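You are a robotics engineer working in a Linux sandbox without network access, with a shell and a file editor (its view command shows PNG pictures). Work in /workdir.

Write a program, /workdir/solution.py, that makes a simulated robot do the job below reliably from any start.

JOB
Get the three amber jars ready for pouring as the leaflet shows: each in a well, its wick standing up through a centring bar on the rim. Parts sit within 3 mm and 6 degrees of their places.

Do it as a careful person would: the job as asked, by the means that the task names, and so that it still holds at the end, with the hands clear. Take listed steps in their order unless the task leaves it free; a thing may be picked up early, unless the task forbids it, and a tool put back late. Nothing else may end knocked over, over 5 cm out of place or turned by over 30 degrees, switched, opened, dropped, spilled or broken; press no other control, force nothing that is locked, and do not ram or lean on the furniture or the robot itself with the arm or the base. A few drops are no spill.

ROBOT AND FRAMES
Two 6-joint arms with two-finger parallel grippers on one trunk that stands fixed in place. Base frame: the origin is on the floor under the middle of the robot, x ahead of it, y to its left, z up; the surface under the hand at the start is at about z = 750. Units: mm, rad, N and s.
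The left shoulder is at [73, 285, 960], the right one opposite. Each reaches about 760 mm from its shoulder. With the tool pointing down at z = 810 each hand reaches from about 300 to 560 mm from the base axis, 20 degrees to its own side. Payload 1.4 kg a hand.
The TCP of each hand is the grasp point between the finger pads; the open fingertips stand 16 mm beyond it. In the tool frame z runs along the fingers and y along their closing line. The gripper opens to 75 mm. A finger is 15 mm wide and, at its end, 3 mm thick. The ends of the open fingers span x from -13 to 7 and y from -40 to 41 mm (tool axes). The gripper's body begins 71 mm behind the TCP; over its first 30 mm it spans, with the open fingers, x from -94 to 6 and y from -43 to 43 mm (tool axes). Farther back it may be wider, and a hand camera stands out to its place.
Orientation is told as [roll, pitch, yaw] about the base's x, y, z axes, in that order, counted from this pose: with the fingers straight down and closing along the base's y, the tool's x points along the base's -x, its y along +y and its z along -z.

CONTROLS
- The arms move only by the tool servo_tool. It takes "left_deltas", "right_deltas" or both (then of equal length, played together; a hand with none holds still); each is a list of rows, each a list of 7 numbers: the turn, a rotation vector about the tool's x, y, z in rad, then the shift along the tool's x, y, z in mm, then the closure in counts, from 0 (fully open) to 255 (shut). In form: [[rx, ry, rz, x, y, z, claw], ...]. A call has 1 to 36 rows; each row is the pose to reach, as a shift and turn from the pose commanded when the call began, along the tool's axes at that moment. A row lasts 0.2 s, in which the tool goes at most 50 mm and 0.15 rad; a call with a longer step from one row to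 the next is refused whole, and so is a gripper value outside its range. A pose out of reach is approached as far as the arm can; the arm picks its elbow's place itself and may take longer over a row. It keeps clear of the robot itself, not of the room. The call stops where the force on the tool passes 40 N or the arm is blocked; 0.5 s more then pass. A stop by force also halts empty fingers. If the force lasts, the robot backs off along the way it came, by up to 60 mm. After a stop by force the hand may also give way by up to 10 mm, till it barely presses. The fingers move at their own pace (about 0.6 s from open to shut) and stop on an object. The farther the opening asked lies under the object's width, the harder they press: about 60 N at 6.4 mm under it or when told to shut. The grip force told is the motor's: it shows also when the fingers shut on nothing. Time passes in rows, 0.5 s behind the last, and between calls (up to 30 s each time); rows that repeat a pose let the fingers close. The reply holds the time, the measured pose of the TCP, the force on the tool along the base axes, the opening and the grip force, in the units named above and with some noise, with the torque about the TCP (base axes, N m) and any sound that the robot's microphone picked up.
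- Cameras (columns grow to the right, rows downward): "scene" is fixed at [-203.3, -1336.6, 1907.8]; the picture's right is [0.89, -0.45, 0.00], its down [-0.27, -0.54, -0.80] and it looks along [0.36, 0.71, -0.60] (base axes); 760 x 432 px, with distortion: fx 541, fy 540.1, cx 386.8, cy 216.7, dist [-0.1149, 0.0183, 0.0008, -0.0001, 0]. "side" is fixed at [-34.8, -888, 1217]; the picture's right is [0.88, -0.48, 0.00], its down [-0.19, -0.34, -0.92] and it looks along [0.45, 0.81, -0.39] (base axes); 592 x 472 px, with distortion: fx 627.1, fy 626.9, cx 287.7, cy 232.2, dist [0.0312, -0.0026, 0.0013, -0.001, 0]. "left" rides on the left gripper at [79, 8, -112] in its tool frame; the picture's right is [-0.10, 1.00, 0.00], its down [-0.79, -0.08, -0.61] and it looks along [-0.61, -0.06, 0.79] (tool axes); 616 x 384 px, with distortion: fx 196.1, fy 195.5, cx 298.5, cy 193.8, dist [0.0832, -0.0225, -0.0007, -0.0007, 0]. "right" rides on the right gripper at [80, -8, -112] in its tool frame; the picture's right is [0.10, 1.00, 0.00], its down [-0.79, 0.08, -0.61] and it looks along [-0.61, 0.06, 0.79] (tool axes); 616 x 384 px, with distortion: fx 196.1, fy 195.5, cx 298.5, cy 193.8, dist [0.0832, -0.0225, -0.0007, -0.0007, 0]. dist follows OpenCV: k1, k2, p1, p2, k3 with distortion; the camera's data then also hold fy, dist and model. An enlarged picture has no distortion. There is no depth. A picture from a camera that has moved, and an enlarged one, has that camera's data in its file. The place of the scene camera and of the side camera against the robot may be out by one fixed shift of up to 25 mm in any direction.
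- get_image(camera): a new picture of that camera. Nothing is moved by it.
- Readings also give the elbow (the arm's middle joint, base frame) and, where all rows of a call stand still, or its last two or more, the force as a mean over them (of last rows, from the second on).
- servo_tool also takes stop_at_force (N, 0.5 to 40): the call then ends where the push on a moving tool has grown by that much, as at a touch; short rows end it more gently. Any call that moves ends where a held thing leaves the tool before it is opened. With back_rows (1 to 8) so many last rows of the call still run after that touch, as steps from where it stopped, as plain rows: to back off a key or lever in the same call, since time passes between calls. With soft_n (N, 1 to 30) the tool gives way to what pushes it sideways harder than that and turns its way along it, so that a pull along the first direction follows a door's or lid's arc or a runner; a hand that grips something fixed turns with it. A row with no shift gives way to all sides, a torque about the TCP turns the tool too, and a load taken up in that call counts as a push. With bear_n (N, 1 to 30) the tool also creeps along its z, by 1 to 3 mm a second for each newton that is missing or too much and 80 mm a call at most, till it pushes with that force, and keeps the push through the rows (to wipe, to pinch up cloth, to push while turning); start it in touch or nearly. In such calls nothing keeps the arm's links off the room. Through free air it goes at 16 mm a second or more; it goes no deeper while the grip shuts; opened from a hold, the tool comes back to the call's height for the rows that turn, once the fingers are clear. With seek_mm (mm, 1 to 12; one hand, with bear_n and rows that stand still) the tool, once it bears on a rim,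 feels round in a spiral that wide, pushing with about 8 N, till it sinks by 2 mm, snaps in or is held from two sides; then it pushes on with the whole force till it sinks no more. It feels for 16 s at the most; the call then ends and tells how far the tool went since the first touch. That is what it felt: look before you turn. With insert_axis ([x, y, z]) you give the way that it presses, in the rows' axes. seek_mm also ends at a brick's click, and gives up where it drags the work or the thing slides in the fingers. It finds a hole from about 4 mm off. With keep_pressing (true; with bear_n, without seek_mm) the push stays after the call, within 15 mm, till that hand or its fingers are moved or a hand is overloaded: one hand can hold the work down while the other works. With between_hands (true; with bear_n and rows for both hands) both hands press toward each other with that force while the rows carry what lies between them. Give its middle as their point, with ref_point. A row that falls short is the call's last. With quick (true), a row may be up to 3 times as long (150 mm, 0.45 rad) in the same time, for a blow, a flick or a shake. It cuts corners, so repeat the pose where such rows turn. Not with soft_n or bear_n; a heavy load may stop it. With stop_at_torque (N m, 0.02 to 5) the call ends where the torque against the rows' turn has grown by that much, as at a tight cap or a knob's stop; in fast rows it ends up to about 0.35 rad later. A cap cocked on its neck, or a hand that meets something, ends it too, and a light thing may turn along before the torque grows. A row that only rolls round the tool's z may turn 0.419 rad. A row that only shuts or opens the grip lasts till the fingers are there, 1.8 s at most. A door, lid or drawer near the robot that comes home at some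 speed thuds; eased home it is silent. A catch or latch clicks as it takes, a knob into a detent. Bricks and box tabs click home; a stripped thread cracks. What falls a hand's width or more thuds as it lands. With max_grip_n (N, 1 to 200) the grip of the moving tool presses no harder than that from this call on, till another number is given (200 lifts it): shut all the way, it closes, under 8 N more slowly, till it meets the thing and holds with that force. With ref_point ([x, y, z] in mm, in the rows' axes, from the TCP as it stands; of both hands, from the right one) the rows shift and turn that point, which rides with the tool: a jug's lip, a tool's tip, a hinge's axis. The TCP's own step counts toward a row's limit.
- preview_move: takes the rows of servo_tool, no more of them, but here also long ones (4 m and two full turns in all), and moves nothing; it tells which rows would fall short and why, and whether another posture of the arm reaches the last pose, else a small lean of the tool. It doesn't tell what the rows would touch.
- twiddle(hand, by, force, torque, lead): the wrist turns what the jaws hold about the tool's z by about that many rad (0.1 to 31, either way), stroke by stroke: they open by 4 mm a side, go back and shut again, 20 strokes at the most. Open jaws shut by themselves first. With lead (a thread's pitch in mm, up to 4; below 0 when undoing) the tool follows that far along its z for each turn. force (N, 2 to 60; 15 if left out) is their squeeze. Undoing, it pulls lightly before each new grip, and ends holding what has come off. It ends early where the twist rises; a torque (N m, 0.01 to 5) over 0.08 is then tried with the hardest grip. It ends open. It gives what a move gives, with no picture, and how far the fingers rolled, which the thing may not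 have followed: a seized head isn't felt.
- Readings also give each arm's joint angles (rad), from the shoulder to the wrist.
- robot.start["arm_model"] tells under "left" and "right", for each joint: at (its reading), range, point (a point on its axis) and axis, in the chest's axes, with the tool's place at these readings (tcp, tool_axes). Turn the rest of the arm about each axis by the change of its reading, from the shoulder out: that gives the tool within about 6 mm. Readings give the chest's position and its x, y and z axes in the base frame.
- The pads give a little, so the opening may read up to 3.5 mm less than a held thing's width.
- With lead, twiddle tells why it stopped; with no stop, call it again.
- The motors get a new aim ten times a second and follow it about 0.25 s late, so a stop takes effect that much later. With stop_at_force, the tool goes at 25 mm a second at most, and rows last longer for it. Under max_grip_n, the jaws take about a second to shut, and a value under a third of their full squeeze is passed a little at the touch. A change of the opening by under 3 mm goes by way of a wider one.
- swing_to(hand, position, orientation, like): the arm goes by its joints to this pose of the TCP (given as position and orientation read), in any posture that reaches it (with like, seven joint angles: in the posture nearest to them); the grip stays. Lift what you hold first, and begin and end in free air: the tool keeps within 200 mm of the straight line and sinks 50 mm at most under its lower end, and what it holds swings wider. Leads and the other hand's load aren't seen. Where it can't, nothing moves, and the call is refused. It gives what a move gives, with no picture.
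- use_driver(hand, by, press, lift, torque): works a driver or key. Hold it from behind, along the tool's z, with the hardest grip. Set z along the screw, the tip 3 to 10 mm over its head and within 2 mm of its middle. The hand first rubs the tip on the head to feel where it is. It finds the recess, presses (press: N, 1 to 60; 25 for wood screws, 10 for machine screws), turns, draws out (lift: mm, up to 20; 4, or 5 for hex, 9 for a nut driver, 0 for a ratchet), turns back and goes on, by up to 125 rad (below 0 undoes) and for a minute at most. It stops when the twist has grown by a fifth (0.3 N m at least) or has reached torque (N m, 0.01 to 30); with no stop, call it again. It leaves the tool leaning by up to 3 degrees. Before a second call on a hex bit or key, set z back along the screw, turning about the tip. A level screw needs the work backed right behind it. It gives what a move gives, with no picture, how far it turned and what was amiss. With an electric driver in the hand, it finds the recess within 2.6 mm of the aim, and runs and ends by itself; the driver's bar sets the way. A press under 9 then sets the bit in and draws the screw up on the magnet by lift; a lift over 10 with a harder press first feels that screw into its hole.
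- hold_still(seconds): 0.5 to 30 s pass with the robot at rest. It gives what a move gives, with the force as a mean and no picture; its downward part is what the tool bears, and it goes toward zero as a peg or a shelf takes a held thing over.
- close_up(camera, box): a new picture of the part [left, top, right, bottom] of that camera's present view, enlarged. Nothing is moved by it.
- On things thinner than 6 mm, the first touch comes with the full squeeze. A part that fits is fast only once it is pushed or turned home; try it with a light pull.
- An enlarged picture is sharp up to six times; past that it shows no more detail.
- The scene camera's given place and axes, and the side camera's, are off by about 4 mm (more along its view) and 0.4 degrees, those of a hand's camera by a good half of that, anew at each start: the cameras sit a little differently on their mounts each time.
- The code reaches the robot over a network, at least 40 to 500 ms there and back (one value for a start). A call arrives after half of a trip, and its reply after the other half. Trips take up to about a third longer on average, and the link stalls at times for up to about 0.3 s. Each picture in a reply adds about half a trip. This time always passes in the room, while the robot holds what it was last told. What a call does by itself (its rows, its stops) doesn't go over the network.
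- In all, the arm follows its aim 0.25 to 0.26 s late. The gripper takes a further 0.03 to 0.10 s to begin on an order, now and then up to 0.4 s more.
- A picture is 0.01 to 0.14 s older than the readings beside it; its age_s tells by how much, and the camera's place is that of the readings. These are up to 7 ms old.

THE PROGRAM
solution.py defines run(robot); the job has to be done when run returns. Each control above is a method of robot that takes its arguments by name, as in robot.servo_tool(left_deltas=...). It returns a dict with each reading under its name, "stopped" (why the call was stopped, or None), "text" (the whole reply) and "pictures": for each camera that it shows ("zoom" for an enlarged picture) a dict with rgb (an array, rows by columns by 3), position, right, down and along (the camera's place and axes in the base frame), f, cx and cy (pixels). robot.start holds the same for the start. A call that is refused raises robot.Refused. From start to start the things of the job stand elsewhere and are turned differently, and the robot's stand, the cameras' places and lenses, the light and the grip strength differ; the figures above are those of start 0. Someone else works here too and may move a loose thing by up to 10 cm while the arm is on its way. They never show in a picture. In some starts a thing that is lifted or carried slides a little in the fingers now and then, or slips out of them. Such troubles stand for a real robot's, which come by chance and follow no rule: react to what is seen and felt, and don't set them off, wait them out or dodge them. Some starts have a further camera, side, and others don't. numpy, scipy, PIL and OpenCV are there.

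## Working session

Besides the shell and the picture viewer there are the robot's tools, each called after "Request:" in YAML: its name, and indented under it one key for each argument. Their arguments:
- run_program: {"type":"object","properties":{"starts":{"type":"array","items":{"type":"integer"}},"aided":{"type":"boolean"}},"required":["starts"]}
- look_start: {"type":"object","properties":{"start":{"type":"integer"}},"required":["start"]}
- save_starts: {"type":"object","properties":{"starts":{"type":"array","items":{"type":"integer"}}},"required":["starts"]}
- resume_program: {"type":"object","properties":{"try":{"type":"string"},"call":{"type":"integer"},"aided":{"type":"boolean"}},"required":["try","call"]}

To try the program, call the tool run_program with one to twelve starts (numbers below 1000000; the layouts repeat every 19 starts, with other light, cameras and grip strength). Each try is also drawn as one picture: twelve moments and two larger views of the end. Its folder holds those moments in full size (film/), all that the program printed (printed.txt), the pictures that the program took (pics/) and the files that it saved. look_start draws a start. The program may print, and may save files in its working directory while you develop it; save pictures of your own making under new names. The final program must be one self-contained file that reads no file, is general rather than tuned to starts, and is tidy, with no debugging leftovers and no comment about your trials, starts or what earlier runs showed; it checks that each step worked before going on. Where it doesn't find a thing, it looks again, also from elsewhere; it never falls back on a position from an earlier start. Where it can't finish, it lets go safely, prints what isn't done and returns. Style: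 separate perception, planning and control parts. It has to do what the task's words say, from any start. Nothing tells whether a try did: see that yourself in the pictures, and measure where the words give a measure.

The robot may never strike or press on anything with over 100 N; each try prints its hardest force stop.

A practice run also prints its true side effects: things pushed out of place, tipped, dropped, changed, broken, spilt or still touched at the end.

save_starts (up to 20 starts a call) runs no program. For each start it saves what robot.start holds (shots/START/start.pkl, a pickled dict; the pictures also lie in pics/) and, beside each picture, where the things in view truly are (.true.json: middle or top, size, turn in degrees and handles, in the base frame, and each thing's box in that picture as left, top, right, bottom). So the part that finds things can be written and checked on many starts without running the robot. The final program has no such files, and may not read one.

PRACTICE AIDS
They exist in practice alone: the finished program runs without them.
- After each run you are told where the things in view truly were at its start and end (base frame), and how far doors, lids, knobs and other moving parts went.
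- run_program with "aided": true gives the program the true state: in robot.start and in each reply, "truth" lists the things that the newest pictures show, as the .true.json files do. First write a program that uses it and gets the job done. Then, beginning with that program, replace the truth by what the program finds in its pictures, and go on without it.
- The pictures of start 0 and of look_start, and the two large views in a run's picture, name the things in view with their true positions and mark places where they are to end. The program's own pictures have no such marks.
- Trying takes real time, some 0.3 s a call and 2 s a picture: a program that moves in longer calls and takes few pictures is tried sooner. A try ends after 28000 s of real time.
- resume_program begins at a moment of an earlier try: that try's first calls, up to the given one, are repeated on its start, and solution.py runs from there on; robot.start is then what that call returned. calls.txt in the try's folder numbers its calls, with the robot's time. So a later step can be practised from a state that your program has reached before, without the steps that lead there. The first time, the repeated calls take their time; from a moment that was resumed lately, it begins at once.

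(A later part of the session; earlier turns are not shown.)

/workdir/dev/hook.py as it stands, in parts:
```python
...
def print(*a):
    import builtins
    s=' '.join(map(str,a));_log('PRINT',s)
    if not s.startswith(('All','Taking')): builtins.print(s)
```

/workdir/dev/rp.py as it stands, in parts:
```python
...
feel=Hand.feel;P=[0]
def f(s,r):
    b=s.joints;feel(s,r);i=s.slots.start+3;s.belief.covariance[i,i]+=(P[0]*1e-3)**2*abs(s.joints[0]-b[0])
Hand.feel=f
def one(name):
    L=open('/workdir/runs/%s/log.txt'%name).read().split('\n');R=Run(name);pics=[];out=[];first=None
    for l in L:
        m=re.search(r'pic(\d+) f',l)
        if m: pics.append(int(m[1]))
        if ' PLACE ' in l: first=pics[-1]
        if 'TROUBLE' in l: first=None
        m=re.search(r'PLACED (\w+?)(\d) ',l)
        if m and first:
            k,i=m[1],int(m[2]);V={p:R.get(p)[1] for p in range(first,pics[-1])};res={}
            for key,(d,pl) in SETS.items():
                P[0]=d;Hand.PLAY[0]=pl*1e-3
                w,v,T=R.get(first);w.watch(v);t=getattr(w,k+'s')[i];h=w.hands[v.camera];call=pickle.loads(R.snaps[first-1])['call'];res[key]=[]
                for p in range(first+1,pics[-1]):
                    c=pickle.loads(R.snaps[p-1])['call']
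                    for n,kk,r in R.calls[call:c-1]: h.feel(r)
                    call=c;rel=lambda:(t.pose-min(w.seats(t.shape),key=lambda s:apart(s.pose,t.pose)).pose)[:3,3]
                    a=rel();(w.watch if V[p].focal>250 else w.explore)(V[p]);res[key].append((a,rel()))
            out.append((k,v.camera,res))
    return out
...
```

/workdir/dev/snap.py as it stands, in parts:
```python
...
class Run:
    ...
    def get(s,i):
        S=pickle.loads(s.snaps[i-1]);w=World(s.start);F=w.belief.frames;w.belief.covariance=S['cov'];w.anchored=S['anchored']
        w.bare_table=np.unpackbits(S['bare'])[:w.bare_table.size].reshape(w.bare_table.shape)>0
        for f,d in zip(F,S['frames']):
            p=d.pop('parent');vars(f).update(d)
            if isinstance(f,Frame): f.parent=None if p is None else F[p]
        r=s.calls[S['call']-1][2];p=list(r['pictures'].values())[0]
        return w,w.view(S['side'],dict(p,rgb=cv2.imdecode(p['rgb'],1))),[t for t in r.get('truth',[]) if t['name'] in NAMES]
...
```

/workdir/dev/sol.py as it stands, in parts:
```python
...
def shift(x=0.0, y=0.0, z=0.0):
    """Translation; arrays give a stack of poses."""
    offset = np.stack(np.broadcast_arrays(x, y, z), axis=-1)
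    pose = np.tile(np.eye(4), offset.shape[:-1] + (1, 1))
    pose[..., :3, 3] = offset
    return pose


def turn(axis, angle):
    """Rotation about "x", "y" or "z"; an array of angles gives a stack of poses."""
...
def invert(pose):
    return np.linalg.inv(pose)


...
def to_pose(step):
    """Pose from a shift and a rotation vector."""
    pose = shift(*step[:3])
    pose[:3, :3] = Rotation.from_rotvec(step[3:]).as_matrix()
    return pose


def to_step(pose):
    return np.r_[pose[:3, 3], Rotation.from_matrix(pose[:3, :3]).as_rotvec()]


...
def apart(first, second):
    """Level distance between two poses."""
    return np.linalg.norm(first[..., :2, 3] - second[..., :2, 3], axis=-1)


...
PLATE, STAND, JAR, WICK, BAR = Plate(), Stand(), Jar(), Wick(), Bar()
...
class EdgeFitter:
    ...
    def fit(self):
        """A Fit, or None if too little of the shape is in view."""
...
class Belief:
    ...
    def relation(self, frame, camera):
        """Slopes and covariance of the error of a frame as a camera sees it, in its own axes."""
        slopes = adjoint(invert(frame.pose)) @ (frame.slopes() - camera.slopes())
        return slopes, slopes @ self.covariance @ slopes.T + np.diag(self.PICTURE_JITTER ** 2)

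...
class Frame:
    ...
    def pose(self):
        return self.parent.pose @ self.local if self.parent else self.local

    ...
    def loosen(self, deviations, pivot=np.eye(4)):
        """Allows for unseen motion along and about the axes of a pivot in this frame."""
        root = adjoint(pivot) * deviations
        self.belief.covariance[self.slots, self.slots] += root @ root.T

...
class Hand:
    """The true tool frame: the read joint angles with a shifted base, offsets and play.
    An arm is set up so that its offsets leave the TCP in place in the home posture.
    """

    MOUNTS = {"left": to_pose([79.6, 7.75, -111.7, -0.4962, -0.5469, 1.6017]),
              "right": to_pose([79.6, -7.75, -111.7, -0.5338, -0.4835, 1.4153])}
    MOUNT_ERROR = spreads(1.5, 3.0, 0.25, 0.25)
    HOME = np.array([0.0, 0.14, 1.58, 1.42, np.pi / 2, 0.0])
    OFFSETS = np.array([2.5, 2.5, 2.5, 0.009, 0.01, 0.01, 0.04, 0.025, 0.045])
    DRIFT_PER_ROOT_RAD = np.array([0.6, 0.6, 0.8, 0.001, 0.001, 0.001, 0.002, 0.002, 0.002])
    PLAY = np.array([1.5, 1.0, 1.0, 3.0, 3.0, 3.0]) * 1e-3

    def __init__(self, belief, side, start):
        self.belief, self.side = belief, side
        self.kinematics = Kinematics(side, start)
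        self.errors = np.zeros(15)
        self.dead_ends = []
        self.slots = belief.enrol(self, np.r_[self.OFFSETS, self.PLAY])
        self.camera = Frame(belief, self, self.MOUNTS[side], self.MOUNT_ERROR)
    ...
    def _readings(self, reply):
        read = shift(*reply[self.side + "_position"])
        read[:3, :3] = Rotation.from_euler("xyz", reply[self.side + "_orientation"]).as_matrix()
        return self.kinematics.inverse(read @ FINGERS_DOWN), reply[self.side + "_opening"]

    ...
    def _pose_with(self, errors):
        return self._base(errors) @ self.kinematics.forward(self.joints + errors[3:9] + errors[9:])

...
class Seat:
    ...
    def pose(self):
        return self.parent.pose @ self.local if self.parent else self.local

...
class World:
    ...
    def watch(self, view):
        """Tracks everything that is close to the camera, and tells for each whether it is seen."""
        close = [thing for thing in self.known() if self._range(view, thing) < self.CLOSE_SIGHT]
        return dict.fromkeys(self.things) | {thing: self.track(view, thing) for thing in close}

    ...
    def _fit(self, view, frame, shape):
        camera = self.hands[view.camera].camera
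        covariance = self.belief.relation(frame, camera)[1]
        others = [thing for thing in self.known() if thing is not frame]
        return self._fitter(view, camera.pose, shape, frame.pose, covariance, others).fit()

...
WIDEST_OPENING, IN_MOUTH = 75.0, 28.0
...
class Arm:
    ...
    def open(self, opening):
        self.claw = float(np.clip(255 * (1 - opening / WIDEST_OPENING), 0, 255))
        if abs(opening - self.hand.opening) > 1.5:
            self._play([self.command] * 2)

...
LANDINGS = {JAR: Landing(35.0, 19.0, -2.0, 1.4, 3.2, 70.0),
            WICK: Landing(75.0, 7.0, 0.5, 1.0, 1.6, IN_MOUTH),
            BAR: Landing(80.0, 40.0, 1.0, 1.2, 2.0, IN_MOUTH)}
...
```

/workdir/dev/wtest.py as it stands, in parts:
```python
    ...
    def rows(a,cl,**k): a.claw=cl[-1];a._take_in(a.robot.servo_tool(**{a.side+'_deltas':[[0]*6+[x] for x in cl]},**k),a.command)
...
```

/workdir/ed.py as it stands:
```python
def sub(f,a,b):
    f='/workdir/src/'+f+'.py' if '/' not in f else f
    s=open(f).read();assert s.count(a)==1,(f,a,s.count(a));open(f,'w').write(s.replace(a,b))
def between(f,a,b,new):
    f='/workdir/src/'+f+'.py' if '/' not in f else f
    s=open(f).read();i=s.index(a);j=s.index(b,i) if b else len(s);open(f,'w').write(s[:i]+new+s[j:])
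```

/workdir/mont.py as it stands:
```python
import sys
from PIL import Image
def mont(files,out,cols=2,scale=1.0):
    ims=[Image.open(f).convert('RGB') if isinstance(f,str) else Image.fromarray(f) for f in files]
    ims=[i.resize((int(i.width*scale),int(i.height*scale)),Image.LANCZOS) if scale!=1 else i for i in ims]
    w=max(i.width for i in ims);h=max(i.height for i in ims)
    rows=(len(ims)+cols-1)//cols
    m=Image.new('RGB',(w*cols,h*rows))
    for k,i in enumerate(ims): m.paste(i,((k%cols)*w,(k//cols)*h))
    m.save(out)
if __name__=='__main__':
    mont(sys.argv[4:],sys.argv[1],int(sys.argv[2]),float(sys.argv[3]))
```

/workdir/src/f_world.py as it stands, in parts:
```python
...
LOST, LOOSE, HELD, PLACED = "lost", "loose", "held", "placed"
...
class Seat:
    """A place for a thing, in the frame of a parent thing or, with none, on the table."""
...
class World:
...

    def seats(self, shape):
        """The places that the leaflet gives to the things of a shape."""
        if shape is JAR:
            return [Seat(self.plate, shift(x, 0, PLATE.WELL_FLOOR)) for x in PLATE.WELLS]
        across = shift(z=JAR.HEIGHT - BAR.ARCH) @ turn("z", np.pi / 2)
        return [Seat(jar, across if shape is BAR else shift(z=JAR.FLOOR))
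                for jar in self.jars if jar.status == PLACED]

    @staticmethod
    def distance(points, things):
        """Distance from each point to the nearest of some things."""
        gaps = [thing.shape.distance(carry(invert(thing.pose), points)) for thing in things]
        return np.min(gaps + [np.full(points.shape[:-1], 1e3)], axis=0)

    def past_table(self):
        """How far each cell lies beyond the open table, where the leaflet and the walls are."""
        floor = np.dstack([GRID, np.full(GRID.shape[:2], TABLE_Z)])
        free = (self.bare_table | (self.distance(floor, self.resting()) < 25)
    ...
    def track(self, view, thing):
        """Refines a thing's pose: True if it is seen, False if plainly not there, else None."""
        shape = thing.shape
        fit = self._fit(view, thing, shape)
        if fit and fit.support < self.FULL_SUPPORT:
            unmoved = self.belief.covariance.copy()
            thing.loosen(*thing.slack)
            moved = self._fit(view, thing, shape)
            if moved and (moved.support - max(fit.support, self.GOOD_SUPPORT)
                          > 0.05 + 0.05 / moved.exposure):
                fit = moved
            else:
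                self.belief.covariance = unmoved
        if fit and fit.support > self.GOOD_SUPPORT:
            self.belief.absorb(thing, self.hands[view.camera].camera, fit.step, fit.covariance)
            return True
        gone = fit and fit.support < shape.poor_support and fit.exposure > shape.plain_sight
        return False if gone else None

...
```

```bash
cd /workdir && python mont.py /tmp/a.png 3 0.7 runs/021_start70/ov{136,137,139,140,141,144,145,148,149}.jpg; cd dev; python - <<'E'
from snap import *
R=Run('021_start72')
for i in(28,30,31):
    n,k,r=R.calls[i];print(n,len(k.get('left_deltas',[])),[l for l in r['text'].split('\n') if not l.startswith(('right','chest'))])
w,v,T=R.get(14);print([(t.shape.name,t.pose[:3,3]) for t in w.things[:5]])
h=w.hands['left'];rows=R.calls[30][1]['left_deltas']
for r in rows[::3]+rows[-1:]: print((h.pose@to_pose(np.r_[r[3:6],r[:3]]))[:3,3],end=' ')
w,v,T=R.get(17);print(to_step(w.jars[0].local)*[1,1,1,57,57,57]);w,v,T=R.get(16);print(to_step(w.jars[0].local)*[1,1,1,57,57,57])
E
```

```text
servo_tool 10 ['t: 63.4', 'left_position: [320.5, 196.1, 815.2]', 'left_orientation: [-0.029, -0.246, -0.511]', 'left_contact_force: [-1.3, -0.2, -2.2]', 'left_wrist_torque: [0.01, -0.06, -0.01]', 'left_opening: 50.7', 'left_grasp_force: 36.2', 'left_joint angles: [0.363, 0.194, 0.0, 2.304, 0.405, 1.506, -0.143]', 'left_elbow: [125.9, 275.0, 1218.9]', "left joints allow a turn about the tool's z of: [1.92, -2.269]"]
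servo_tool 23 ['t: 69.6', 'left_position: [453.1, 89.1, 840.0]', 'left_orientation: [0.096, -0.124, -0.522]', 'left_contact_force: [-3.4, 7.6, 1.2]', 'left_wrist_torque: [0.37, 0.07, -0.08]', 'left_opening: 50.4', 'left_grasp_force: 34.3', 'left_joint angles: [0.527, 0.826, 0.0, 1.208, 0.984, 1.667, 0.005]', 'left_elbow: [244.9, 192.0, 1139.0]', "left joints allow a turn about the tool's z of: [2.094, -2.094]"]
servo_tool 13 ['t: 72.8', 'left_position: [452.9, 91.2, 884.6]', 'left_orientation: [0.102, -0.126, -0.522]', 'left_contact_force: [-2.8, 3.2, -2.3]', 'left_wrist_torque: [-0.03, -0.02, -0.03]', 'left_opening: 50.4', 'left_grasp_force: 34.0', 'left_joint angles: [0.525, 0.787, 0.0, 1.098, 1.131, 1.672, 0.003]', 'left_elbow: [239.0, 196.1, 1146.0]', "left joints allow a turn about the tool's z of: [2.094, -2.094]"]
[('cooling plate', array([464.7, -50.8, 749.9])), ('wick stand', array([ 587.2, -237.6,  750. ])), ('jar', array([324.4, 190.4, 773.2])), ('jar', array([437.9, 262. , 750. ])), ('jar', array([603.7, -39.6, 750. ]))]
[323.2 190.2 814.1] [344.9 174.4 814.2] [372.4 151.6 814.5] [395.3 128.8 836.4] [421.2  99.  839. ] [441.5  69.8 839. ] [454.3  46.3 839. ] [456.6  41.3 838.3] [458.1  41.8 842.9] [  29.8    0.5   58.7    0.1 -151.1    0.5]
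[   5.8   -0.    43.4    0.  -164.1    0. ]
```

View /tmp/a.png

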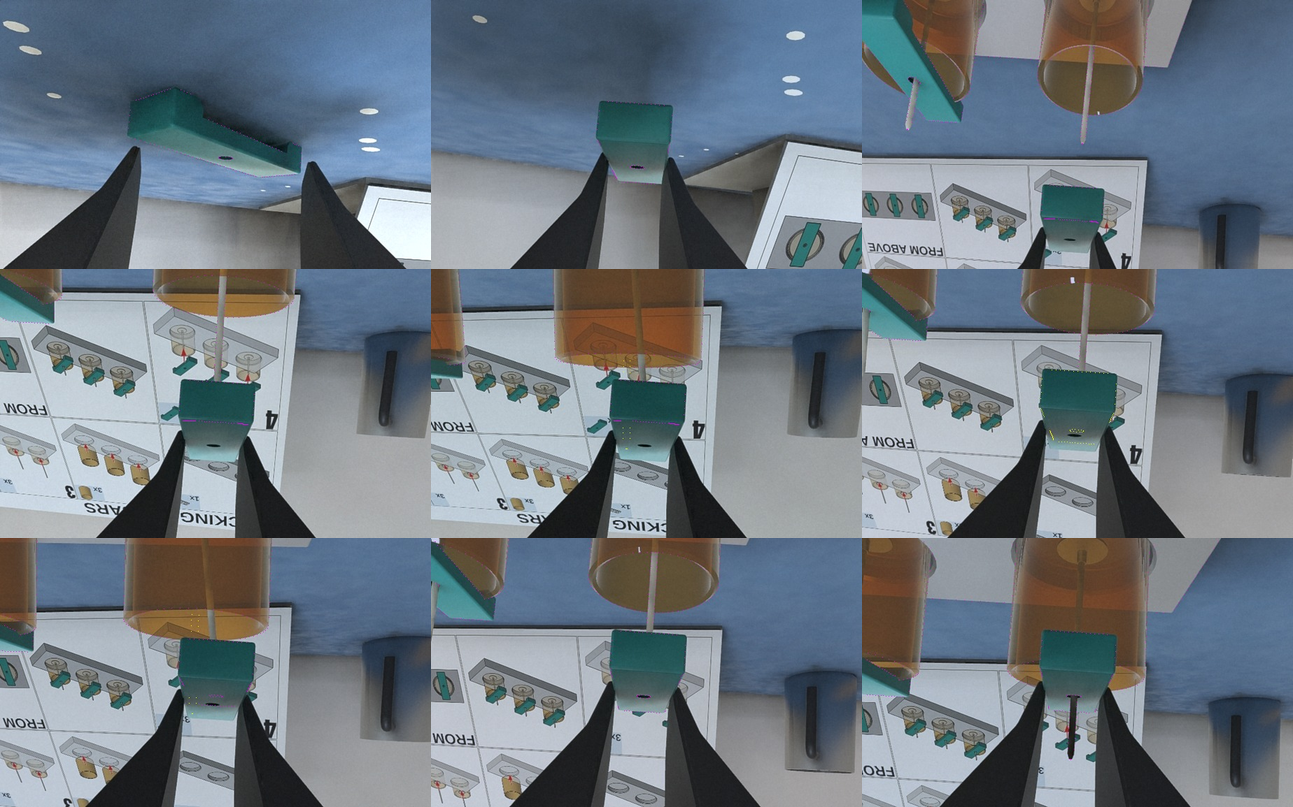

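```bash
cd /workdir/dev; python - <<'E'
from snap import *
R=Run('021_start70')
for p in (137,139,140,141,143,144,145,147,148,149):
    w,v,T=R.get(p);s=w.watch(v);b=w.bars[1];k=w.wicks[2];h=w.hands['right']
    C=w.belief.relation(b,h.camera)[1]
    print(p,to_step(b.local)*[1,1,1,57,57,57],'sd',np.sqrt(np.diag(C))*[1,1,1,57,57,57],'tip in bar',(invert(b.pose)@k.pose@shift(z=83))[:3,3],'wick',to_step(k.local)*[1,1,1,57,57,57],s[k],h.opening)
    w,v,T=R.get(p);b=w.bars[1];b.loosen(*b.slack);f=w._fit(v,b,BAR);print('      free',to_step(b.local@to_pose(f.step))*[1,1,1,57,57,57],round(f.support,2))
E
sed -i "s/^SETS=.*/SETS={'base':(0,2,3),'r.5':(.5,2,3),'r.75':(.75,2,3),'w5p2':(0,5,2),'w4p1.5':(0,4,1.5)}/" rp.py
python - <<'E'
s=open('rp.py').read()
a=s.index('def f(s,r)');b=s.index('Hand.feel=f')
s=s[:a]+'''def f(self,reply):
    before=self.joints;self.joints,self.opening=self._readings(reply);d=np.linalg.norm(self.joints-before)
    drift=self.DRIFT_PER_ROOT_RAD*np.sqrt(d);play=slice(self.slots.stop-6,self.slots.stop);r=P[0]*np.exp(-d);C=self.belief.covariance
    self.errors[9:]*=r;C[play]*=r;C[:,play]*=r
    C[self.slots,self.slots]+=np.diag(np.r_[drift,self.PLAY*np.sqrt(1-r*r)]**2);self.pose=self._pose_with(self.errors)
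'''+s[b:]
s=s.replace('for key,(d,pl) in','for key,(d,wd,pl) in').replace('Hand.PLAY[0]=pl*1e-3','Hand.PLAY[3:]=pl*1e-3;Hand.DRIFT_PER_ROOT_RAD[6:]=wd*1e-3').replace('[:8]','[:6]')
open('rp.py','w').write(s)
E
time python rp.py 021
```

```text
137 [   8.2    0.5   23.5   -6.8 -134.     4. ] sd [0.9 0.2 0.3 0.7 0.2 0.2] tip in bar [-35.3 504.4  75. ] wick [ 0.5 -0.3  7.  -0.2 -0.1  0. ] None 21.3
      free [  18.1    1.1   27.4   -8.2 -119.9    4. ] 0.64
139 [  16.8    0.4   27.5   -4.7 -118.4    0.5] sd [1.7 0.5 0.2 0.4 0.2 0.9] tip in bar [  9.9   2.7 -24.8] wick [ 0.5 -0.3  6.9 -0.2 -0.1  0. ] True 21.0
      free [   8.4    0.3   23.5   -3.8 -133.9    1.4] 1.0
140 [  16.7    0.3   27.6   -4.6 -118.5    0.3] sd [1.2 0.5 0.2 0.3 0.2 0.8] tip in bar [-0.4 -0.6 -1.6] wick [ 0.5 -0.3  6.9 -0.3 -0.1  0. ] True 21.0
      free [  13.6    2.3   26.3   -6.7 -123.9    3.7] 0.53
141 [  16.6    0.4   27.9   -4.5 -118.4    0.4] sd [0.9 0.5 0.1 0.3 0.1 0.8] tip in bar [-7.  -7.1 22.6] wick [ 0.5 -0.3  6.9 -0.3 -0.1  0. ] None 21.0
      free [   9.9    0.6   24.5   -4.3 -130.9    1.3] 0.6
143 [  11.6    1.4   25.7   -5.3 -127.2    2.4] sd [1.4 0.3 0.5 0.7 0.9 0.6] tip in bar [ -8.2  -2.1 -46.7] wick [ 0.5 -0.3  6.8 -0.3 -0.1  0. ] True 21.0
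      free [  11.5    1.5   25.6   -5.5 -127.4    2.6] 0.76
144 [  11.6    1.4   25.7   -5.3 -127.2    2.4] sd [1.4 0.3 0.5 0.7 0.9 0.6] tip in bar [ 1.4 -0.3 -1.4] wick [ 0.5 -0.3  6.8 -0.3 -0.1  0. ] True 21.0
      free [  10.1    1.    24.4   -4.7 -130.7    1.9] 0.46
145 [  11.2    1.7   25.5   -5.6 -128.     2.8] sd [0.9 0.2 0.2 0.6 0.3 0.4] tip in bar [-7.9 -8.1 20.2] wick [ 0.5 -0.3  6.8 -0.3 -0.1  0. ] None 21.0
      free [  11.4    1.5   25.2   -5.2 -128.1    2.4] 0.63
147 [   7.8    1.1   24.2   -4.7 -134.2    1.7] sd [1.1 0.5 0.3 0.9 0.3 0.7] tip in bar [ -5.6  -0.6 -46.3] wick [ 0.5 -0.3  6.8 -0.3 -0.1  0. ] True 21.0
      free [  11.1    1.7   25.6   -5.4 -128.2    2.7] 0.48
148 [   8.3    0.3   23.5   -3.3 -134.1    0.5] sd [0.7 0.2 0.2 0.6 0.2 0.3] tip in bar [ 0.8  0.6 -2. ] wick [ 0.5 -0.3  6.8 -0.3 -0.1  0. ] True 21.0
      free [  18.2    0.9   28.1   -4.3 -118.1    1.3] 0.88
149 [   8.4    0.2   23.5   -3.2 -134.1    0.5] sd [0.5 0.2 0.2 0.5 0.2 0.2] tip in bar [-1.   0.2 36.3] wick [ 0.5 -0.2  6.6 -0.3 -0.1  0. ] True 21.0
      free [   8.4    0.2   23.5   -3.  -134.1    0.6] 1.0
jar first base  14 [ 0.32  0.99 -0.32  0.32  0.99 -0.32] [0.29 0.65 0.53 0.29 0.65 0.53]
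jar first r.5   14 [ 0.29  0.75 -0.2   0.29  0.75 -0.2 ] [0.29 0.65 0.51 0.28 0.65 0.5 ]
jar first r.75  14 [ 0.24  0.43 -0.04  0.25  0.42 -0.05] [0.3  0.68 0.52 0.29 0.68 0.49]
jar first w5p2  14 [ 0.16  0.59 -0.27  0.15  0.58 -0.25] [0.27 0.65 0.54 0.27 0.65 0.54]
jar first w4p1.5 14 [ 0.14  0.54 -0.29  0.13  0.54 -0.26] [0.26 0.63 0.54 0.27 0.62 0.54]
jar later base  16 [ 0.37  0.66 -0.23  0.37  0.66 -0.23] [0.34 0.47 0.33 0.34 0.47 0.33]
jar later r.5   16 [ 0.28  0.37 -0.17  0.27  0.38 -0.17] [0.33 0.43 0.37 0.33 0.42 0.36]
jar later r.75  16 [ 0.22  0.22 -0.13  0.21  0.22 -0.12] [0.33 0.43 0.38 0.32 0.41 0.38]
jar later w5p2  16 [ 0.27  0.33 -0.19  0.25  0.34 -0.16] [0.33 0.43 0.3  0.31 0.41 0.32]
jar later w4p1.5 16 [ 0.25  0.29 -0.2   0.23  0.3  -0.16] [0.34 0.42 0.31 0.31 0.4  0.33]
wick first base  18 [ 0.16 -0.78 -0.11  0.16 -0.78 -0.11] [0.49 0.51 0.35 0.49 0.51 0.35]
wick first r.5   18 [ 0.17 -0.59 -0.06  0.17 -0.59 -0.05] [0.48 0.46 0.34 0.48 0.46 0.34]
wick first r.75  18 [ 0.19 -0.35  0.02  0.19 -0.35  0.02] [0.48 0.44 0.33 0.47 0.44 0.33]
wick first w5p2  18 [ 0.16 -0.46 -0.01  0.15 -0.47 -0.01] [0.49 0.42 0.32 0.49 0.42 0.33]
wick first w4p1.5 18 [ 0.18 -0.42 -0.04  0.17 -0.43 -0.03] [0.48 0.42 0.34 0.47 0.42 0.34]
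wick later base  39 [ 0.01 -0.5  -0.13  0.01 -0.5  -0.13] [0.39 0.53 0.22 0.39 0.53 0.22]
wick later r.5   39 [-0.01 -0.35 -0.11 -0.02 -0.36 -0.11] [0.34 0.5  0.21 0.34 0.5  0.2 ]
wick later r.75  39 [-0.05 -0.26 -0.1  -0.04 -0.26 -0.09] [0.37 0.5  0.21 0.37 0.49 0.19]
wick later w5p2  39 [ 0.02 -0.27 -0.08  0.01 -0.28 -0.08] [0.36 0.44 0.21 0.35 0.44 0.21]
wick later w4p1.5 39 [ 0.01 -0.24 -0.09  0.01 -0.25 -0.09] [0.36 0.43 0.21 0.34 0.42 0.21]
bar first base  12 [-0.06 -0.18 -0.11 -0.06 -0.18 -0.11] [0.45 0.5  0.32 0.45 0.5  0.32]
bar first r.5   12 [-0.02 -0.14 -0.07 -0.01 -0.14 -0.08] [0.43 0.48 0.32 0.42 0.48 0.32]
bar first r.75  12 [ 0.05 -0.1  -0.02  0.06 -0.09 -0.02] [0.41 0.49 0.32 0.4  0.48 0.31]
bar first w5p2  12 [ 0.04 -0.14 -0.09  0.05 -0.14 -0.09] [0.4  0.48 0.33 0.41 0.49 0.34]
bar first w4p1.5 12 [ 0.06 -0.13 -0.09  0.07 -0.13 -0.09] [0.4  0.48 0.33 0.41 0.49 0.33]
bar later base  12 [ 0.53 -0.33 -0.33  0.53 -0.33 -0.33] [0.36 0.54 0.44 0.36 0.54 0.44]
bar later r.5   12 [ 0.57 -0.3  -0.34  0.57 -0.29 -0.33] [0.44 0.5  0.46 0.44 0.5  0.46]
bar later r.75  12 [ 0.59 -0.28 -0.34  0.58 -0.28 -0.33] [0.47 0.49 0.48 0.47 0.49 0.47]
bar later w5p2  12 [ 0.61 -0.31 -0.31  0.61 -0.31 -0.31] [0.39 0.51 0.44 0.39 0.51 0.44]
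bar later w4p1.5 12 [ 0.62 -0.29 -0.31  0.62 -0.3  -0.31] [0.4  0.51 0.44 0.41 0.51 0.45]
real	4m20.455s
user	8m25.629s
sys	0m0.539s
```

```bash
cd /workdir && cp -r src /tmp/src_021 && cat > /tmp/e.py <<'E'
from ed import *
between('f_world','    def seats(self, shape):','    @staticmethod\n    def distance','''    def seats(self, shape):
        """The places that the leaflet gives to the things of a shape.

        A jar has some play in its well, so wick and bar go halfway between the two middles.
        """
        wells = [Seat(self.plate, shift(x, 0, PLATE.WELL_FLOOR)) for x in PLATE.WELLS]
        if shape is JAR:
            return wells
        in_jar = (shift(z=JAR.FLOOR) if shape is WICK
                  else shift(z=JAR.HEIGHT - BAR.ARCH) @ turn("z", np.pi / 2))
        return [Seat(jar, shift(*(well.local - jar.local)[:2, 3] / 2) @ in_jar)
                for jar, well in product(self.jars, wells)
                if jar.status == PLACED and apart(jar.local, well.local) < JAR.RADIUS]

''')
sub('f_world','''        if fit and fit.support < self.FULL_SUPPORT:
            unmoved = self.belief.covariance.copy()
            thing.loosen(*thing.slack)
''','''        slack, pivot = thing.slack
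        for share in (0.3, 1.0):
            if not fit or fit.support >= self.FULL_SUPPORT:
                break
            unmoved = self.belief.covariance.copy()
            thing.loosen(share * slack, pivot)
''')
sub('e_belief','0.001, 0.002, 0.002, 0.002])','0.001, 0.004, 0.004, 0.004])')
sub('e_belief','[1.5, 1.0, 1.0, 3.0, 3.0, 3.0]','[1.3, 1.0, 1.0, 1.6, 1.6, 1.6]')
sub('i_handler','0.5, 1.0, 1.6, IN_MOUTH','0.5, 1.0, 1.5, IN_MOUTH')
E
PYTHONPATH=. python /tmp/e.py; python build.py hook; sed -n '/def seats/,/def past_table/p' src/f_world.py | tail -22 | head -16; cd dev; python smoke.py 015_start40 2>&1 | tail -4;  python - <<'E'
from snap import *
R=Run('021_start70')
for p in (137,139):
    w,v,T=R.get(p);s=w.watch(v);b=w.bars[1];print(p,to_step(b.local)*[1,1,1,57,57,57])
w,v,T=Run('021_start72').get(16);print(w.watch(v)[w.jars[0]],to_step(w.jars[0].local)*[1,1,1,57,57,57])
E
cd ..; grep -v "^ *[0-9]* *pic\|slide\|lift\|shut" runs/021_start73/log.txt | cut -c1-130 | awk '!/settle/{print} /settle/{n++} END{print n}' | head -70
```

```text
    def seats(self, shape):
        """The places that the leaflet gives to the things of a shape.

        A jar has some play in its well, so wick and bar go halfway between the two middles.
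        """
        wells = [Seat(self.plate, shift(x, 0, PLATE.WELL_FLOOR)) for x in PLATE.WELLS]
        if shape is JAR:
            return wells
        in_jar = (shift(z=JAR.FLOOR) if shape is WICK
                  else shift(z=JAR.HEIGHT - BAR.ARCH) @ turn("z", np.pi / 2))
        return [Seat(jar, shift(*(well.local - jar.local)[:2, 3] / 2) @ in_jar)
                for jar, well in product(self.jars, wells)
                if jar.status == PLACED and apart(jar.local, well.local) < JAR.RADIUS]

    @staticmethod
    def distance(points, things):
All jars are in place.
All wicks are in place.
All centring bars are in place.
t 407.79999999999995
137 [   8.2    0.5   23.5   -6.8 -134.     4. ]
139 [   8.4    0.6   23.5   -4.2 -133.8    2.5]
True [  29.8    0.5   58.7    0.1 -151.1    0.5]
 20   42 PICK jar0 left (486.3,409.5,750.0) tilt 0 cost 0.9 lean 30 q [-0.3  0.6  1.9  0.1  1.5 -0.1] open 75 
 30   64   held (1.2,0.2,0.6) 
 30   64 PLACE jar0 on plate (88.0,0.0,12.0)
 45  108   PLACED jar0 0.43 (0.3,-1.3,0.1,0.0,0.1,0.0) 
 46  117 PICK jar1 right (433.3,133.5,750.1) tilt 0 cost 1.1 lean 35 q [ 0.8  1.   1.1  0.5  1.6 -0. ] open 75 
 49  127 TROUBLE the jar has been moved
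 49  127 PRINT Taking stock again: the jar has been moved.
 52  141 EXAMINE jar2 left (549.7,258.7,760.0) 4
 55  147   EXAMINED loose tilt 0 
 56  153 PICK jar1 right (433.1,133.9,750.1) tilt 0 cost 1.1 lean 35 q [0.8 1.  1.1 0.5 1.6 0. ] open 75 
 67  178   held (0.7,1.1,2.1) 
 67  178 PLACE jar1 on plate (-88.0,0.0,12.0)
 78  204   PLACED jar1 0.02 (0.1,-0.0,0.0,-0.0,-0.0,0.0) 
 79  214 PICK jar2 left (488.6,287.6,750.0) tilt 0 cost 1.0 lean 35 q [ 0.   0.5  2.1 -0.   1.6  0. ] open 75 
 89  232   held (-1.3,-0.1,0.1) 
 89  232 PLACE jar2 on plate (0.0,0.0,12.0)
102  266   PLACED jar2 0.24 (-0.4,-0.6,0.1,-0.0,0.1,0.0) 
103  276 PICK wick1 right (487.5,-216.6,756.0) tilt 0 cost 0.9 lean 35 q [0.2 0.5 1.9 0.2 1.6 0. ] open 30 
116  308   held (-0.9,0.3,-1.2) 
116  308 PLACE wick1 on jar1 (0.0,0.0,7.0)
130  350   PLACED wick1 0.24 (0.1,0.7,-0.0,-0.0,-0.1,0.0) 
130  350 PICK wick2 right (538.4,-185.8,755.8) tilt 0 cost 1.0 lean 40 q [0.2 0.6 1.8 0.1 1.6 0.1] open 30 
146  392   held (0.5,-0.0,-1.9) 
146  392 PLACE wick2 on jar2 (0.0,0.0,7.0)
159  424   PLACED wick2 0.47 (-1.4,-0.1,-0.0,-0.0,-0.0,0.0) 
160  434 PICK wick0 left (436.3,-246.9,756.4) tilt 0 cost 1.6 lean 55 q [ 0.9  1.1  1.1  0.1  1.5 -0.1] open 30 
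177  481   held (-0.4,-8.0,-1.6) 
177  481 PLACE wick0 on jar0 (0.0,0.0,7.0)
205  570   PLACED wick0 0.04 (-0.1,-0.1,0.0,0.0,-0.0,0.0) 
205  570 JOB _inspect []
214  590 JOB _inspect -> False jar0:0.5 jar1:0.3 jar2:0.2 bar0:97.4 bar1:110.8 bar2:118.0 wick0:1.9 wick1:0.3 wick2:0.6
214  590 PICK wick0 left (560.6,90.9,769.7) tilt 0 cost 2.2 lean 65 q [ 0.4  0.7  2.  -0.6  1.6  0. ] open 30 
225  615   held (1.8,4.8,-0.9) 
225  615 PLACE wick0 on jar0 (0.0,0.0,7.0)
260  729   PLACED wick0 0.16 (0.5,0.1,-0.0,-0.0,0.0,-0.0) 
260  729 JOB _inspect []
269  750 JOB _inspect -> False jar0:0.5 jar1:0.3 jar2:0.3 bar0:97.4 bar1:110.8 bar2:118.1 wick0:1.0 wick1:0.3 wick2:0.5
269  750 PICK wick0 left (568.9,87.8,769.0) tilt 0 cost 1.1 lean 30 q [0.4 0.9 1.1 0.6 1.6 0. ] open 30 
280  771   held (-0.0,0.3,-3.1) 
280  771 PLACE wick0 on jar0 (0.0,0.0,7.0)
305  844   PLACED wick0 0.63 (0.9,1.6,-0.1,-0.1,0.1,0.0) 
305  844 JOB _inspect []
310  854 JOB _inspect -> True jar0:0.5 jar1:0.3 jar2:0.3 bar0:97.5 bar1:110.8 bar2:118.1 wick0:0.7 wick1:0.3 wick2:0.5
311  862 PICK bar0 right (605.8,-369.8,750.0) tilt 0 cost 2.7 lean 35 q [-0.2  1.1  1.   0.7  1.1 -0.7] open 57 
322  883   held (5.1,-2.7,-1.2) 
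322  883 PLACE bar0 on jar1 (0.0,0.0,52.0)
335  919   PLACED bar0 0.07 (0.1,-0.1,-0.1,0.0,0.1,-0.2) 
335  919 PICK bar1 right (704.7,-382.8,749.9) tilt 0 cost 2.9 lean 50 q [-0.2  1.3  0.8  0.3  1.3 -0.2] open 51 
348  946   held (1.8,-0.7,-4.2) 
348  946 PLACE bar1 on jar2 (0.0,0.0,52.0)
369 1019   PLACED bar1 0.60 (0.9,1.5,-0.3,-0.0,-0.2,-0.8) 
369 1019 PICK bar2 right (439.5,-413.5,750.1) tilt 0 cost 0.7 lean 15 q [-0.3  0.7  1.7  0.5  1.5 -0.2] open 44 
382 1048   held (-0.0,-0.0,-0.4) 
382 1048 PUT bar2 (402.0,21.0,750.0)
390 1072   PUT DOWN 
391 1081 PICK bar2 left (401.8,20.5,750.1) tilt 0 cost 2.0 lean 30 q [0.8 0.8 1.5 0.8 2.1 1.5] open 44 
404 1109   held (-0.8,-0.1,0.1) 
404 1109 PLACE bar2 on jar0 (0.0,0.0,52.0)
415 1137   PLACED bar2 0.25 (0.3,0.6,-0.2,-0.0,-0.2,-0.7) 
415 1137 JOB _inspect []
420 1148 JOB _inspect -> True jar0:0.4 jar1:0.3 jar2:0.3 bar0:0.1 bar1:0.4 bar2:0.3 wick0:0.7 wick1:0.2 wick2:0.6
420 1148 JOB _finish []
421 1156 PRINT All jars are in place.
421 1156 PRINT All wicks are in place.
421 1156 PRINT All centring bars are in place.
421 1156 JOB _finish -> None 
421 1156 END cpu 97 pictures 159 {'swing_to': 1.9, 'close_up': 111.4, 'servo_tool': 782.8, 'get_image': 41.3}
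35
```

```bash
cd /workdir; awk '$1>=160 && $1<=262' runs/021_start73/log.txt | cut -c1-140 | sed 's/ \+/ /g'
```

```text
160 434 PICK wick0 left (436.3,-246.9,756.4) tilt 0 cost 1.6 lean 55 q [ 0.9 1.1 1.1 0.1 1.5 -0.1] open 30 
164 pic63 f196 stand:97e4~6.1 bar0:86/89 bar1:88 bar2:100
165 pic64 f510 stand:89e3 bar2:98 wick0:100e5
166 450 slide (-2.2,-2.7,-17.0) miss (1.3,1.1,-0.8) q [-2 0 3 -3 1 -4]
167 456 settle (-1.3,-1.1,-30.2) miss (-0.4,-0.8,-0.1) q [ 1 0 2 -5 1 1]
168 pic65 f531 stand:77/76e5~3.2 bar0:89 bar2:100 wick0:100e5
171 473 settle (-1.1,-1.4,1.7) miss (-0.6,-0.7,-0.1) q [ 1 1 -2 0 -2 -2]
172 pic66 f531 stand:76/81e5~1.8 bar0:89 bar2:100 wick0:100e5
173 477 shut 1.4
174 480 lift 22 went (1.3,-0.7,27.4)
175 481 shut 1.4
176 pic67 f535 bar0:97 bar2:99 wick0:100~6.6
177 pic68 f397 stand:90 bar0:92 bar2:100e6 wick0:90~1.5
177 481 held (-0.4,-8.0,-1.6) 
177 481 PLACE wick0 on jar0 (0.0,0.0,7.0)
180 pic69 f196 plate?:54/84e1 stand:97e1~11.2 bar0:99 bar1:88
181 pic70 f370 plate:100e0 jar0:100e5 jar1:88e3 jar2:93 wick0:84/36 wick1:100e3 wick2:79/95e4
182 497 slide (-0.7,5.3,-17.9) miss (0.3,-0.2,-0.9) q [ 0 3 1 -4 2 2]
183 503 settle (-0.3,0.2,-57.1) miss (-0.0,0.3,0.9) q [-1 -2 -1 5 -2 2]
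184 pic71 f557 plate:100e1~4.4 jar0:93e6 jar2:96e4 wick0:95e1 wick2:84e3
188 526 settle (-0.7,1.8,-3.0) miss (-0.5,0.2,-1.2) q [ 0 1 2 -2 0 0]
189 pic72 f554 plate:92e1~1.8 jar0:92e6 jar2:96e4 wick0:93e1 wick2:77/97e3
190 529 slide (-0.5,-0.5,-6.0) miss (1.1,0.1,-0.0) q [-1 3 -2 -5 0 0]
191 pic73 f554 plate:87/97e2~1.7 jar0:94e6 jar2:89e4 wick2:80/97e3
192 535 settle (-1.8,0.1,5.7) miss (-0.4,0.7,-0.9) q [ 0 0 5 -6 2 1]
193 pic74 f554 plate:94e1~1.5 jar0:93e6 jar2:98e4 wick0:93e1 wick2:88e3
194 538 slide (-0.0,-1.0,-6.4) miss (0.6,-0.1,0.2) q [-1 1 3 -9 -2 0]
195 pic75 f554 plate:85/97e2 jar0:93e6 jar2:84/84e4 wick2:97e3
199 561 settle (-1.2,0.3,6.1) miss (-0.7,1.2,-0.3) q [-2 -3 9 -9 -1 0]
200 pic76 f554 plate:92e1~1.2 jar0:93e6 jar2:94e4 wick0:87/86e1 wick2:97e3
201 564 slide (0.8,-0.5,-6.5) miss (0.1,0.1,0.5) q [ 0 -2 5 -9 2 2]
202 pic77 f554 plate:85/93e2~1.1 jar0:95e6 jar2:88e4 wick2:100e3
204 570 lift 50 went (1.3,-0.7,54.3)
205 pic78 f545 plate:100e1 jar0:87/87e6 jar2:83/83e4 wick0:95e4 wick2:89e3
205 570 PLACED wick0 0.04 (-0.1,-0.1,0.0,0.0,-0.0,0.0) 
205 570 JOB _inspect []
208 pic79 f406 plate:100e6~1.4 jar0:88 jar1:96e6 jar2:94 wick0:86/98e4~2.1 wick1:100e2 wick2:100e4
210 pic80 f365 plate:100e5~1.7 jar0:77/77e6 jar1:80/80e6 jar2:81/81 wick0:98e6~4.9 wick1:100e4 wick2:95e5
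212 pic81 f440 plate:100e6~2.0 jar0:82/82e6 jar1:98 jar2:90 wick0:100e2 wick1:100e4 wick2:100e5
214 pic82 f342 plate:100e6~3.0 jar0:74/75e6 jar1:89 jar2:71/70 wick0:98 wick1:100e6 wick2:94
214 590 JOB _inspect -> False jar0:0.5 jar1:0.3 jar2:0.2 bar0:97.4 bar1:110.8 bar2:118.0 wick0:1.9 wick1:0.3 wick2:0.6
214 590 PICK wick0 left (560.6,90.9,769.7) tilt 0 cost 2.2 lean 65 q [ 0.4 0.7 2. -0.6 1.6 0. ] open 30 
217 pic83 f196 plate:91e3~1.7 stand:100e0 bar0:85/85
218 pic84 f543 plate:100e0 jar0:92e6 jar2:92e3 wick0:76/95e3 wick2:92e3
219 603 slide (-2.0,-1.5,-21.0) miss (0.7,0.1,-0.7) q [ 0 3 -3 0 2 1]
220 605 slide (-0.7,-0.1,-24.3) miss (0.4,1.1,-0.8) q [-3 2 1 -5 -5 -2]
221 pic85 f501 plate:81/82e2~1.5 jar0:81/81e6 jar2:72/74e4 wick0:79/100e2 wick2:75e2
222 608 slide (-0.5,0.3,-5.3) miss (1.6,-0.5,1.1) q [ 1 3 -2 -10 3 -3]
223 610 shut 1.1
224 615 lift 75 went (0.7,0.2,81.4)
225 pic86 f502 wick0:96~3.0 wick2:96e2
225 615 held (1.8,4.8,-0.9) 
225 615 PLACE wick0 on jar0 (0.0,0.0,7.0)
227 pic87 f196 plate:82/82e1 stand:95e1 bar0:92 bar1:87/87
228 pic88 f358 jar0:95e3 jar1:96e2 jar2:75/75e6 wick0:87/63 wick1:100e2 wick2:86/91e3
229 621 slide (-0.2,-0.5,-9.9) miss (0.4,1.4,-0.7) q [-3 1 1 -2 -1 0]
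233 644 settle (-0.4,-1.4,-57.3) miss (0.7,0.5,1.9) q [-3 -3 3 -6 -5 0]
234 pic89 f486 plate:100e1 jar0:90e6 jar2:80/80e4 wick2:79e2
235 647 slide (-0.5,0.4,-8.1) miss (1.3,-0.2,2.2) q [ -1 -1 2 -11 -2 1]
236 pic90 f486 plate:87/92e1 jar0:84/84e6 jar2:69/69e4 wick2:87e2
238 659 settle (-1.1,0.7,4.6) miss (0.7,0.6,-0.3) q [-2 2 -2 1 -3 -1]
239 pic91 f486 plate:96e1 jar0:88e6 jar2:74/74e4 wick2:91e2
241 671 settle (-1.0,-1.1,0.2) miss (-0.1,1.0,-2.4) q [-1 5 0 0 1 -2]
242 pic92 f486 plate:92e1 jar0:86/85e6 jar2:80/78e4 wick2:76e2
244 683 settle (-0.2,-1.8,2.5) miss (-0.6,0.9,-2.2) q [-2 2 -1 6 -4 -2]
245 pic93 f486 plate:89e1 jar0:88e6 jar2:75/78e4 wick2:91e2
246 685 slide (0.4,-1.4,-4.3) miss (1.5,-0.8,2.3) q [ 0 0 -2 -6 -1 -1]
247 pic94 f486 plate:92e1~1.4 jar0:78/78e6 jar2:81/80e4 wick2:87e2
251 708 settle (-2.0,-0.2,3.9) miss (1.7,0.5,3.5) q [-3 -5 -2 0 -3 -1]
252 pic95 f486 plate:100e1~1.1 jar0:86/86e6 jar2:86/86e4 wick0:100e1 wick2:94e2
254 720 settle (-1.3,0.4,-3.3) miss (0.8,-0.9,1.2) q [ 0 0 -3 -2 -2 0]
255 pic96 f486 plate:100e1~1.0 jar0:88e6 jar2:76/78e4 wick2:88e2
256 723 slide (-1.1,0.1,-8.0) miss (0.3,0.3,-0.3) q [-1 1 1 -5 -1 1]
257 pic97 f486 plate:84/84e2 jar0:83/81e6 jar2:71/75e4 wick2:87e2
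259 729 lift 50 went (0.7,-0.2,55.1)
260 pic98 f563 jar0:91e5 jar2:89e3 wick0:89e4 wick2:95e3
260 729 PLACED wick0 0.16 (0.5,0.1,-0.0,-0.0,0.0,-0.0) 
260 729 JOB _inspect []
```

```bash
cd /workdir && python mont.py /tmp/a.png 3 0.75 runs/021_start73/ov0{66,67,68,70,77,78,85,86,88}.jpg; cd dev;python - <<'E'
from snap import *
R=Run('021_start73')
for p in (66,67,68,70,71,72,76,78,79,80,82,84,85,86,88,95,98,99,100,102):
    w,v,T=R.get(p);s=w.watch(v);b=w.wicks[0];h=w.hands['left']
    C=w.belief.relation(b,h.camera)[1];L=invert(h.pose)@b.pose
    print(p,'foot in hand',L[:3,3],'grip',(L@shift(z=70))[:3,3],'sd',np.sqrt(np.diag(C))[:5]*[1,1,1,57,57],'foot',b.pose[:3,3],'axis',57*b.pose[:2,2],s[b])
E
```

```text
66 foot in hand [53.7 -0.9 42.9] grip [-3.6 -0.7  2.7] sd [0.2 0.3 0.2 0.2 0.1] foot [ 436.4 -246.8  756.5] axis [0.2 0.2] True
67 foot in hand [51.3 -0.3 49.2] grip [-5.7 -0.3  8.6] sd [2.1 0.2 1.  0.2 0.8] foot [ 441.1 -253.6  782.2] axis [-0.5  0.9] True
68 foot in hand [51.1 -0.4 50.7] grip [-5.7 -0.4  9.7] sd [1.8 0.2 0.8 0.2 0.7] foot [ 441.7 -254.9  781.7] axis [-0.6  1.2] True
70 foot in hand [51.  -0.4 50.6] grip [-5.7 -0.3  9.7] sd [1.5 0.2 0.7 0.2 0.6] foot [568.1  82.  852.2] axis [-1.1  1.1] True
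71 foot in hand [51.1 -0.4 50.4] grip [-5.7 -0.3  9.5] sd [1.5 0.2 0.7 0.2 0.6] foot [567.1  86.2 779.1] axis [-0.3  0.5] True
72 foot in hand [51.1 -0.4 50.3] grip [-5.7 -0.3  9.3] sd [1.5 0.2 0.7 0.2 0.6] foot [566.6  89.1 775.6] axis [-0.1  0.1] True
76 foot in hand [51.2 -0.3 49.9] grip [-5.6 -0.3  9. ] sd [1.5 0.2 0.7 0.2 0.6] foot [565.5  88.9 776.2] axis [-0.3  0.2] True
78 foot in hand [98.8 -0.1 79.7] grip [41.3 -0.2 39.8] sd [0.5 1.  0.3 0.3 0.2] foot [566.3  88.6 769.2] axis [-0.1  0. ] True
79 foot in hand [ 57.2  77.2 120.4] grip [22.3 77.4 59.7] sd [0.2 1.2 0.4 0.4 0.2] foot [565.5  90.6 769.4] axis [-0.1  0.1] True
80 foot in hand [ 96.9  -7.9 114.1] grip [73.  15.1 52.4] sd [0.3 0.3 0.5 0.2 0.2] foot [560.7  90.9 769.7] axis [0.1 0.1] True
82 foot in hand [-85.8  50.5 100.4] grip [-61.9  27.7  38.7] sd [0.2 0.3 0.4 0.2 0.2] foot [560.6  90.9 769.7] axis [0.1 0.1] True
84 foot in hand [108.3  -2.2  53. ] grip [44.7 -2.  23.6] sd [0.2 0.4 0.3 0.2 0.2] foot [560.6  90.9 769.7] axis [0.1 0.1] True
85 foot in hand [65.6  0.  34. ] grip [2.1 0.2 4.7] sd [0.2 0.3 0.3 0.2 0.2] foot [560.7  90.9 769.7] axis [0.1 0.1] True
86 foot in hand [63.4  0.1 28.3] grip [ 0.9  0.3 -3.2] sd [2.  0.2 0.7 0.2 0.7] foot [559.1  92.1 850.6] axis [-2.7  1.2] True
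88 foot in hand [63.4  0.1 28.7] grip [ 0.9  0.3 -2.9] sd [1.6 0.2 0.6 0.2 0.6] foot [566.3  89.2 844.1] axis [-0.2  0. ] True
95 foot in hand [63.4  0.1 28.6] grip [ 0.9  0.3 -2.9] sd [1.6 0.2 0.6 0.2 0.6] foot [567.9  88.1 779.6] axis [-0.5  0.2] True
98 foot in hand [114.5   0.1  50.6] grip [51.6  0.2 20. ] sd [0.6 1.2 0.2 0.3 0.2] foot [566.   89.1 769.3] axis [-0.2  0.1] True
99 foot in hand [ 58.   76.2 124.4] grip [22.5 76.4 64. ] sd [0.2 0.7 0.4 0.3 0.2] foot [568.7  87.9 769.1] axis [-0.   0.1] True
100 foot in hand [ 93.9   1.1 118.6] grip [70.  23.8 56.8] sd [0.3 0.3 0.5 0.2 0.2] foot [568.8  87.9 769. ] axis [0.1 0.1] True
102 foot in hand [ 29.3  91.9 106.6] grip [-24.4  76.4  64.5] sd [0.2 0.4 0.3 0.2 0.2] foot [568.9  87.8 769. ] axis [0.2 0.1] True
```

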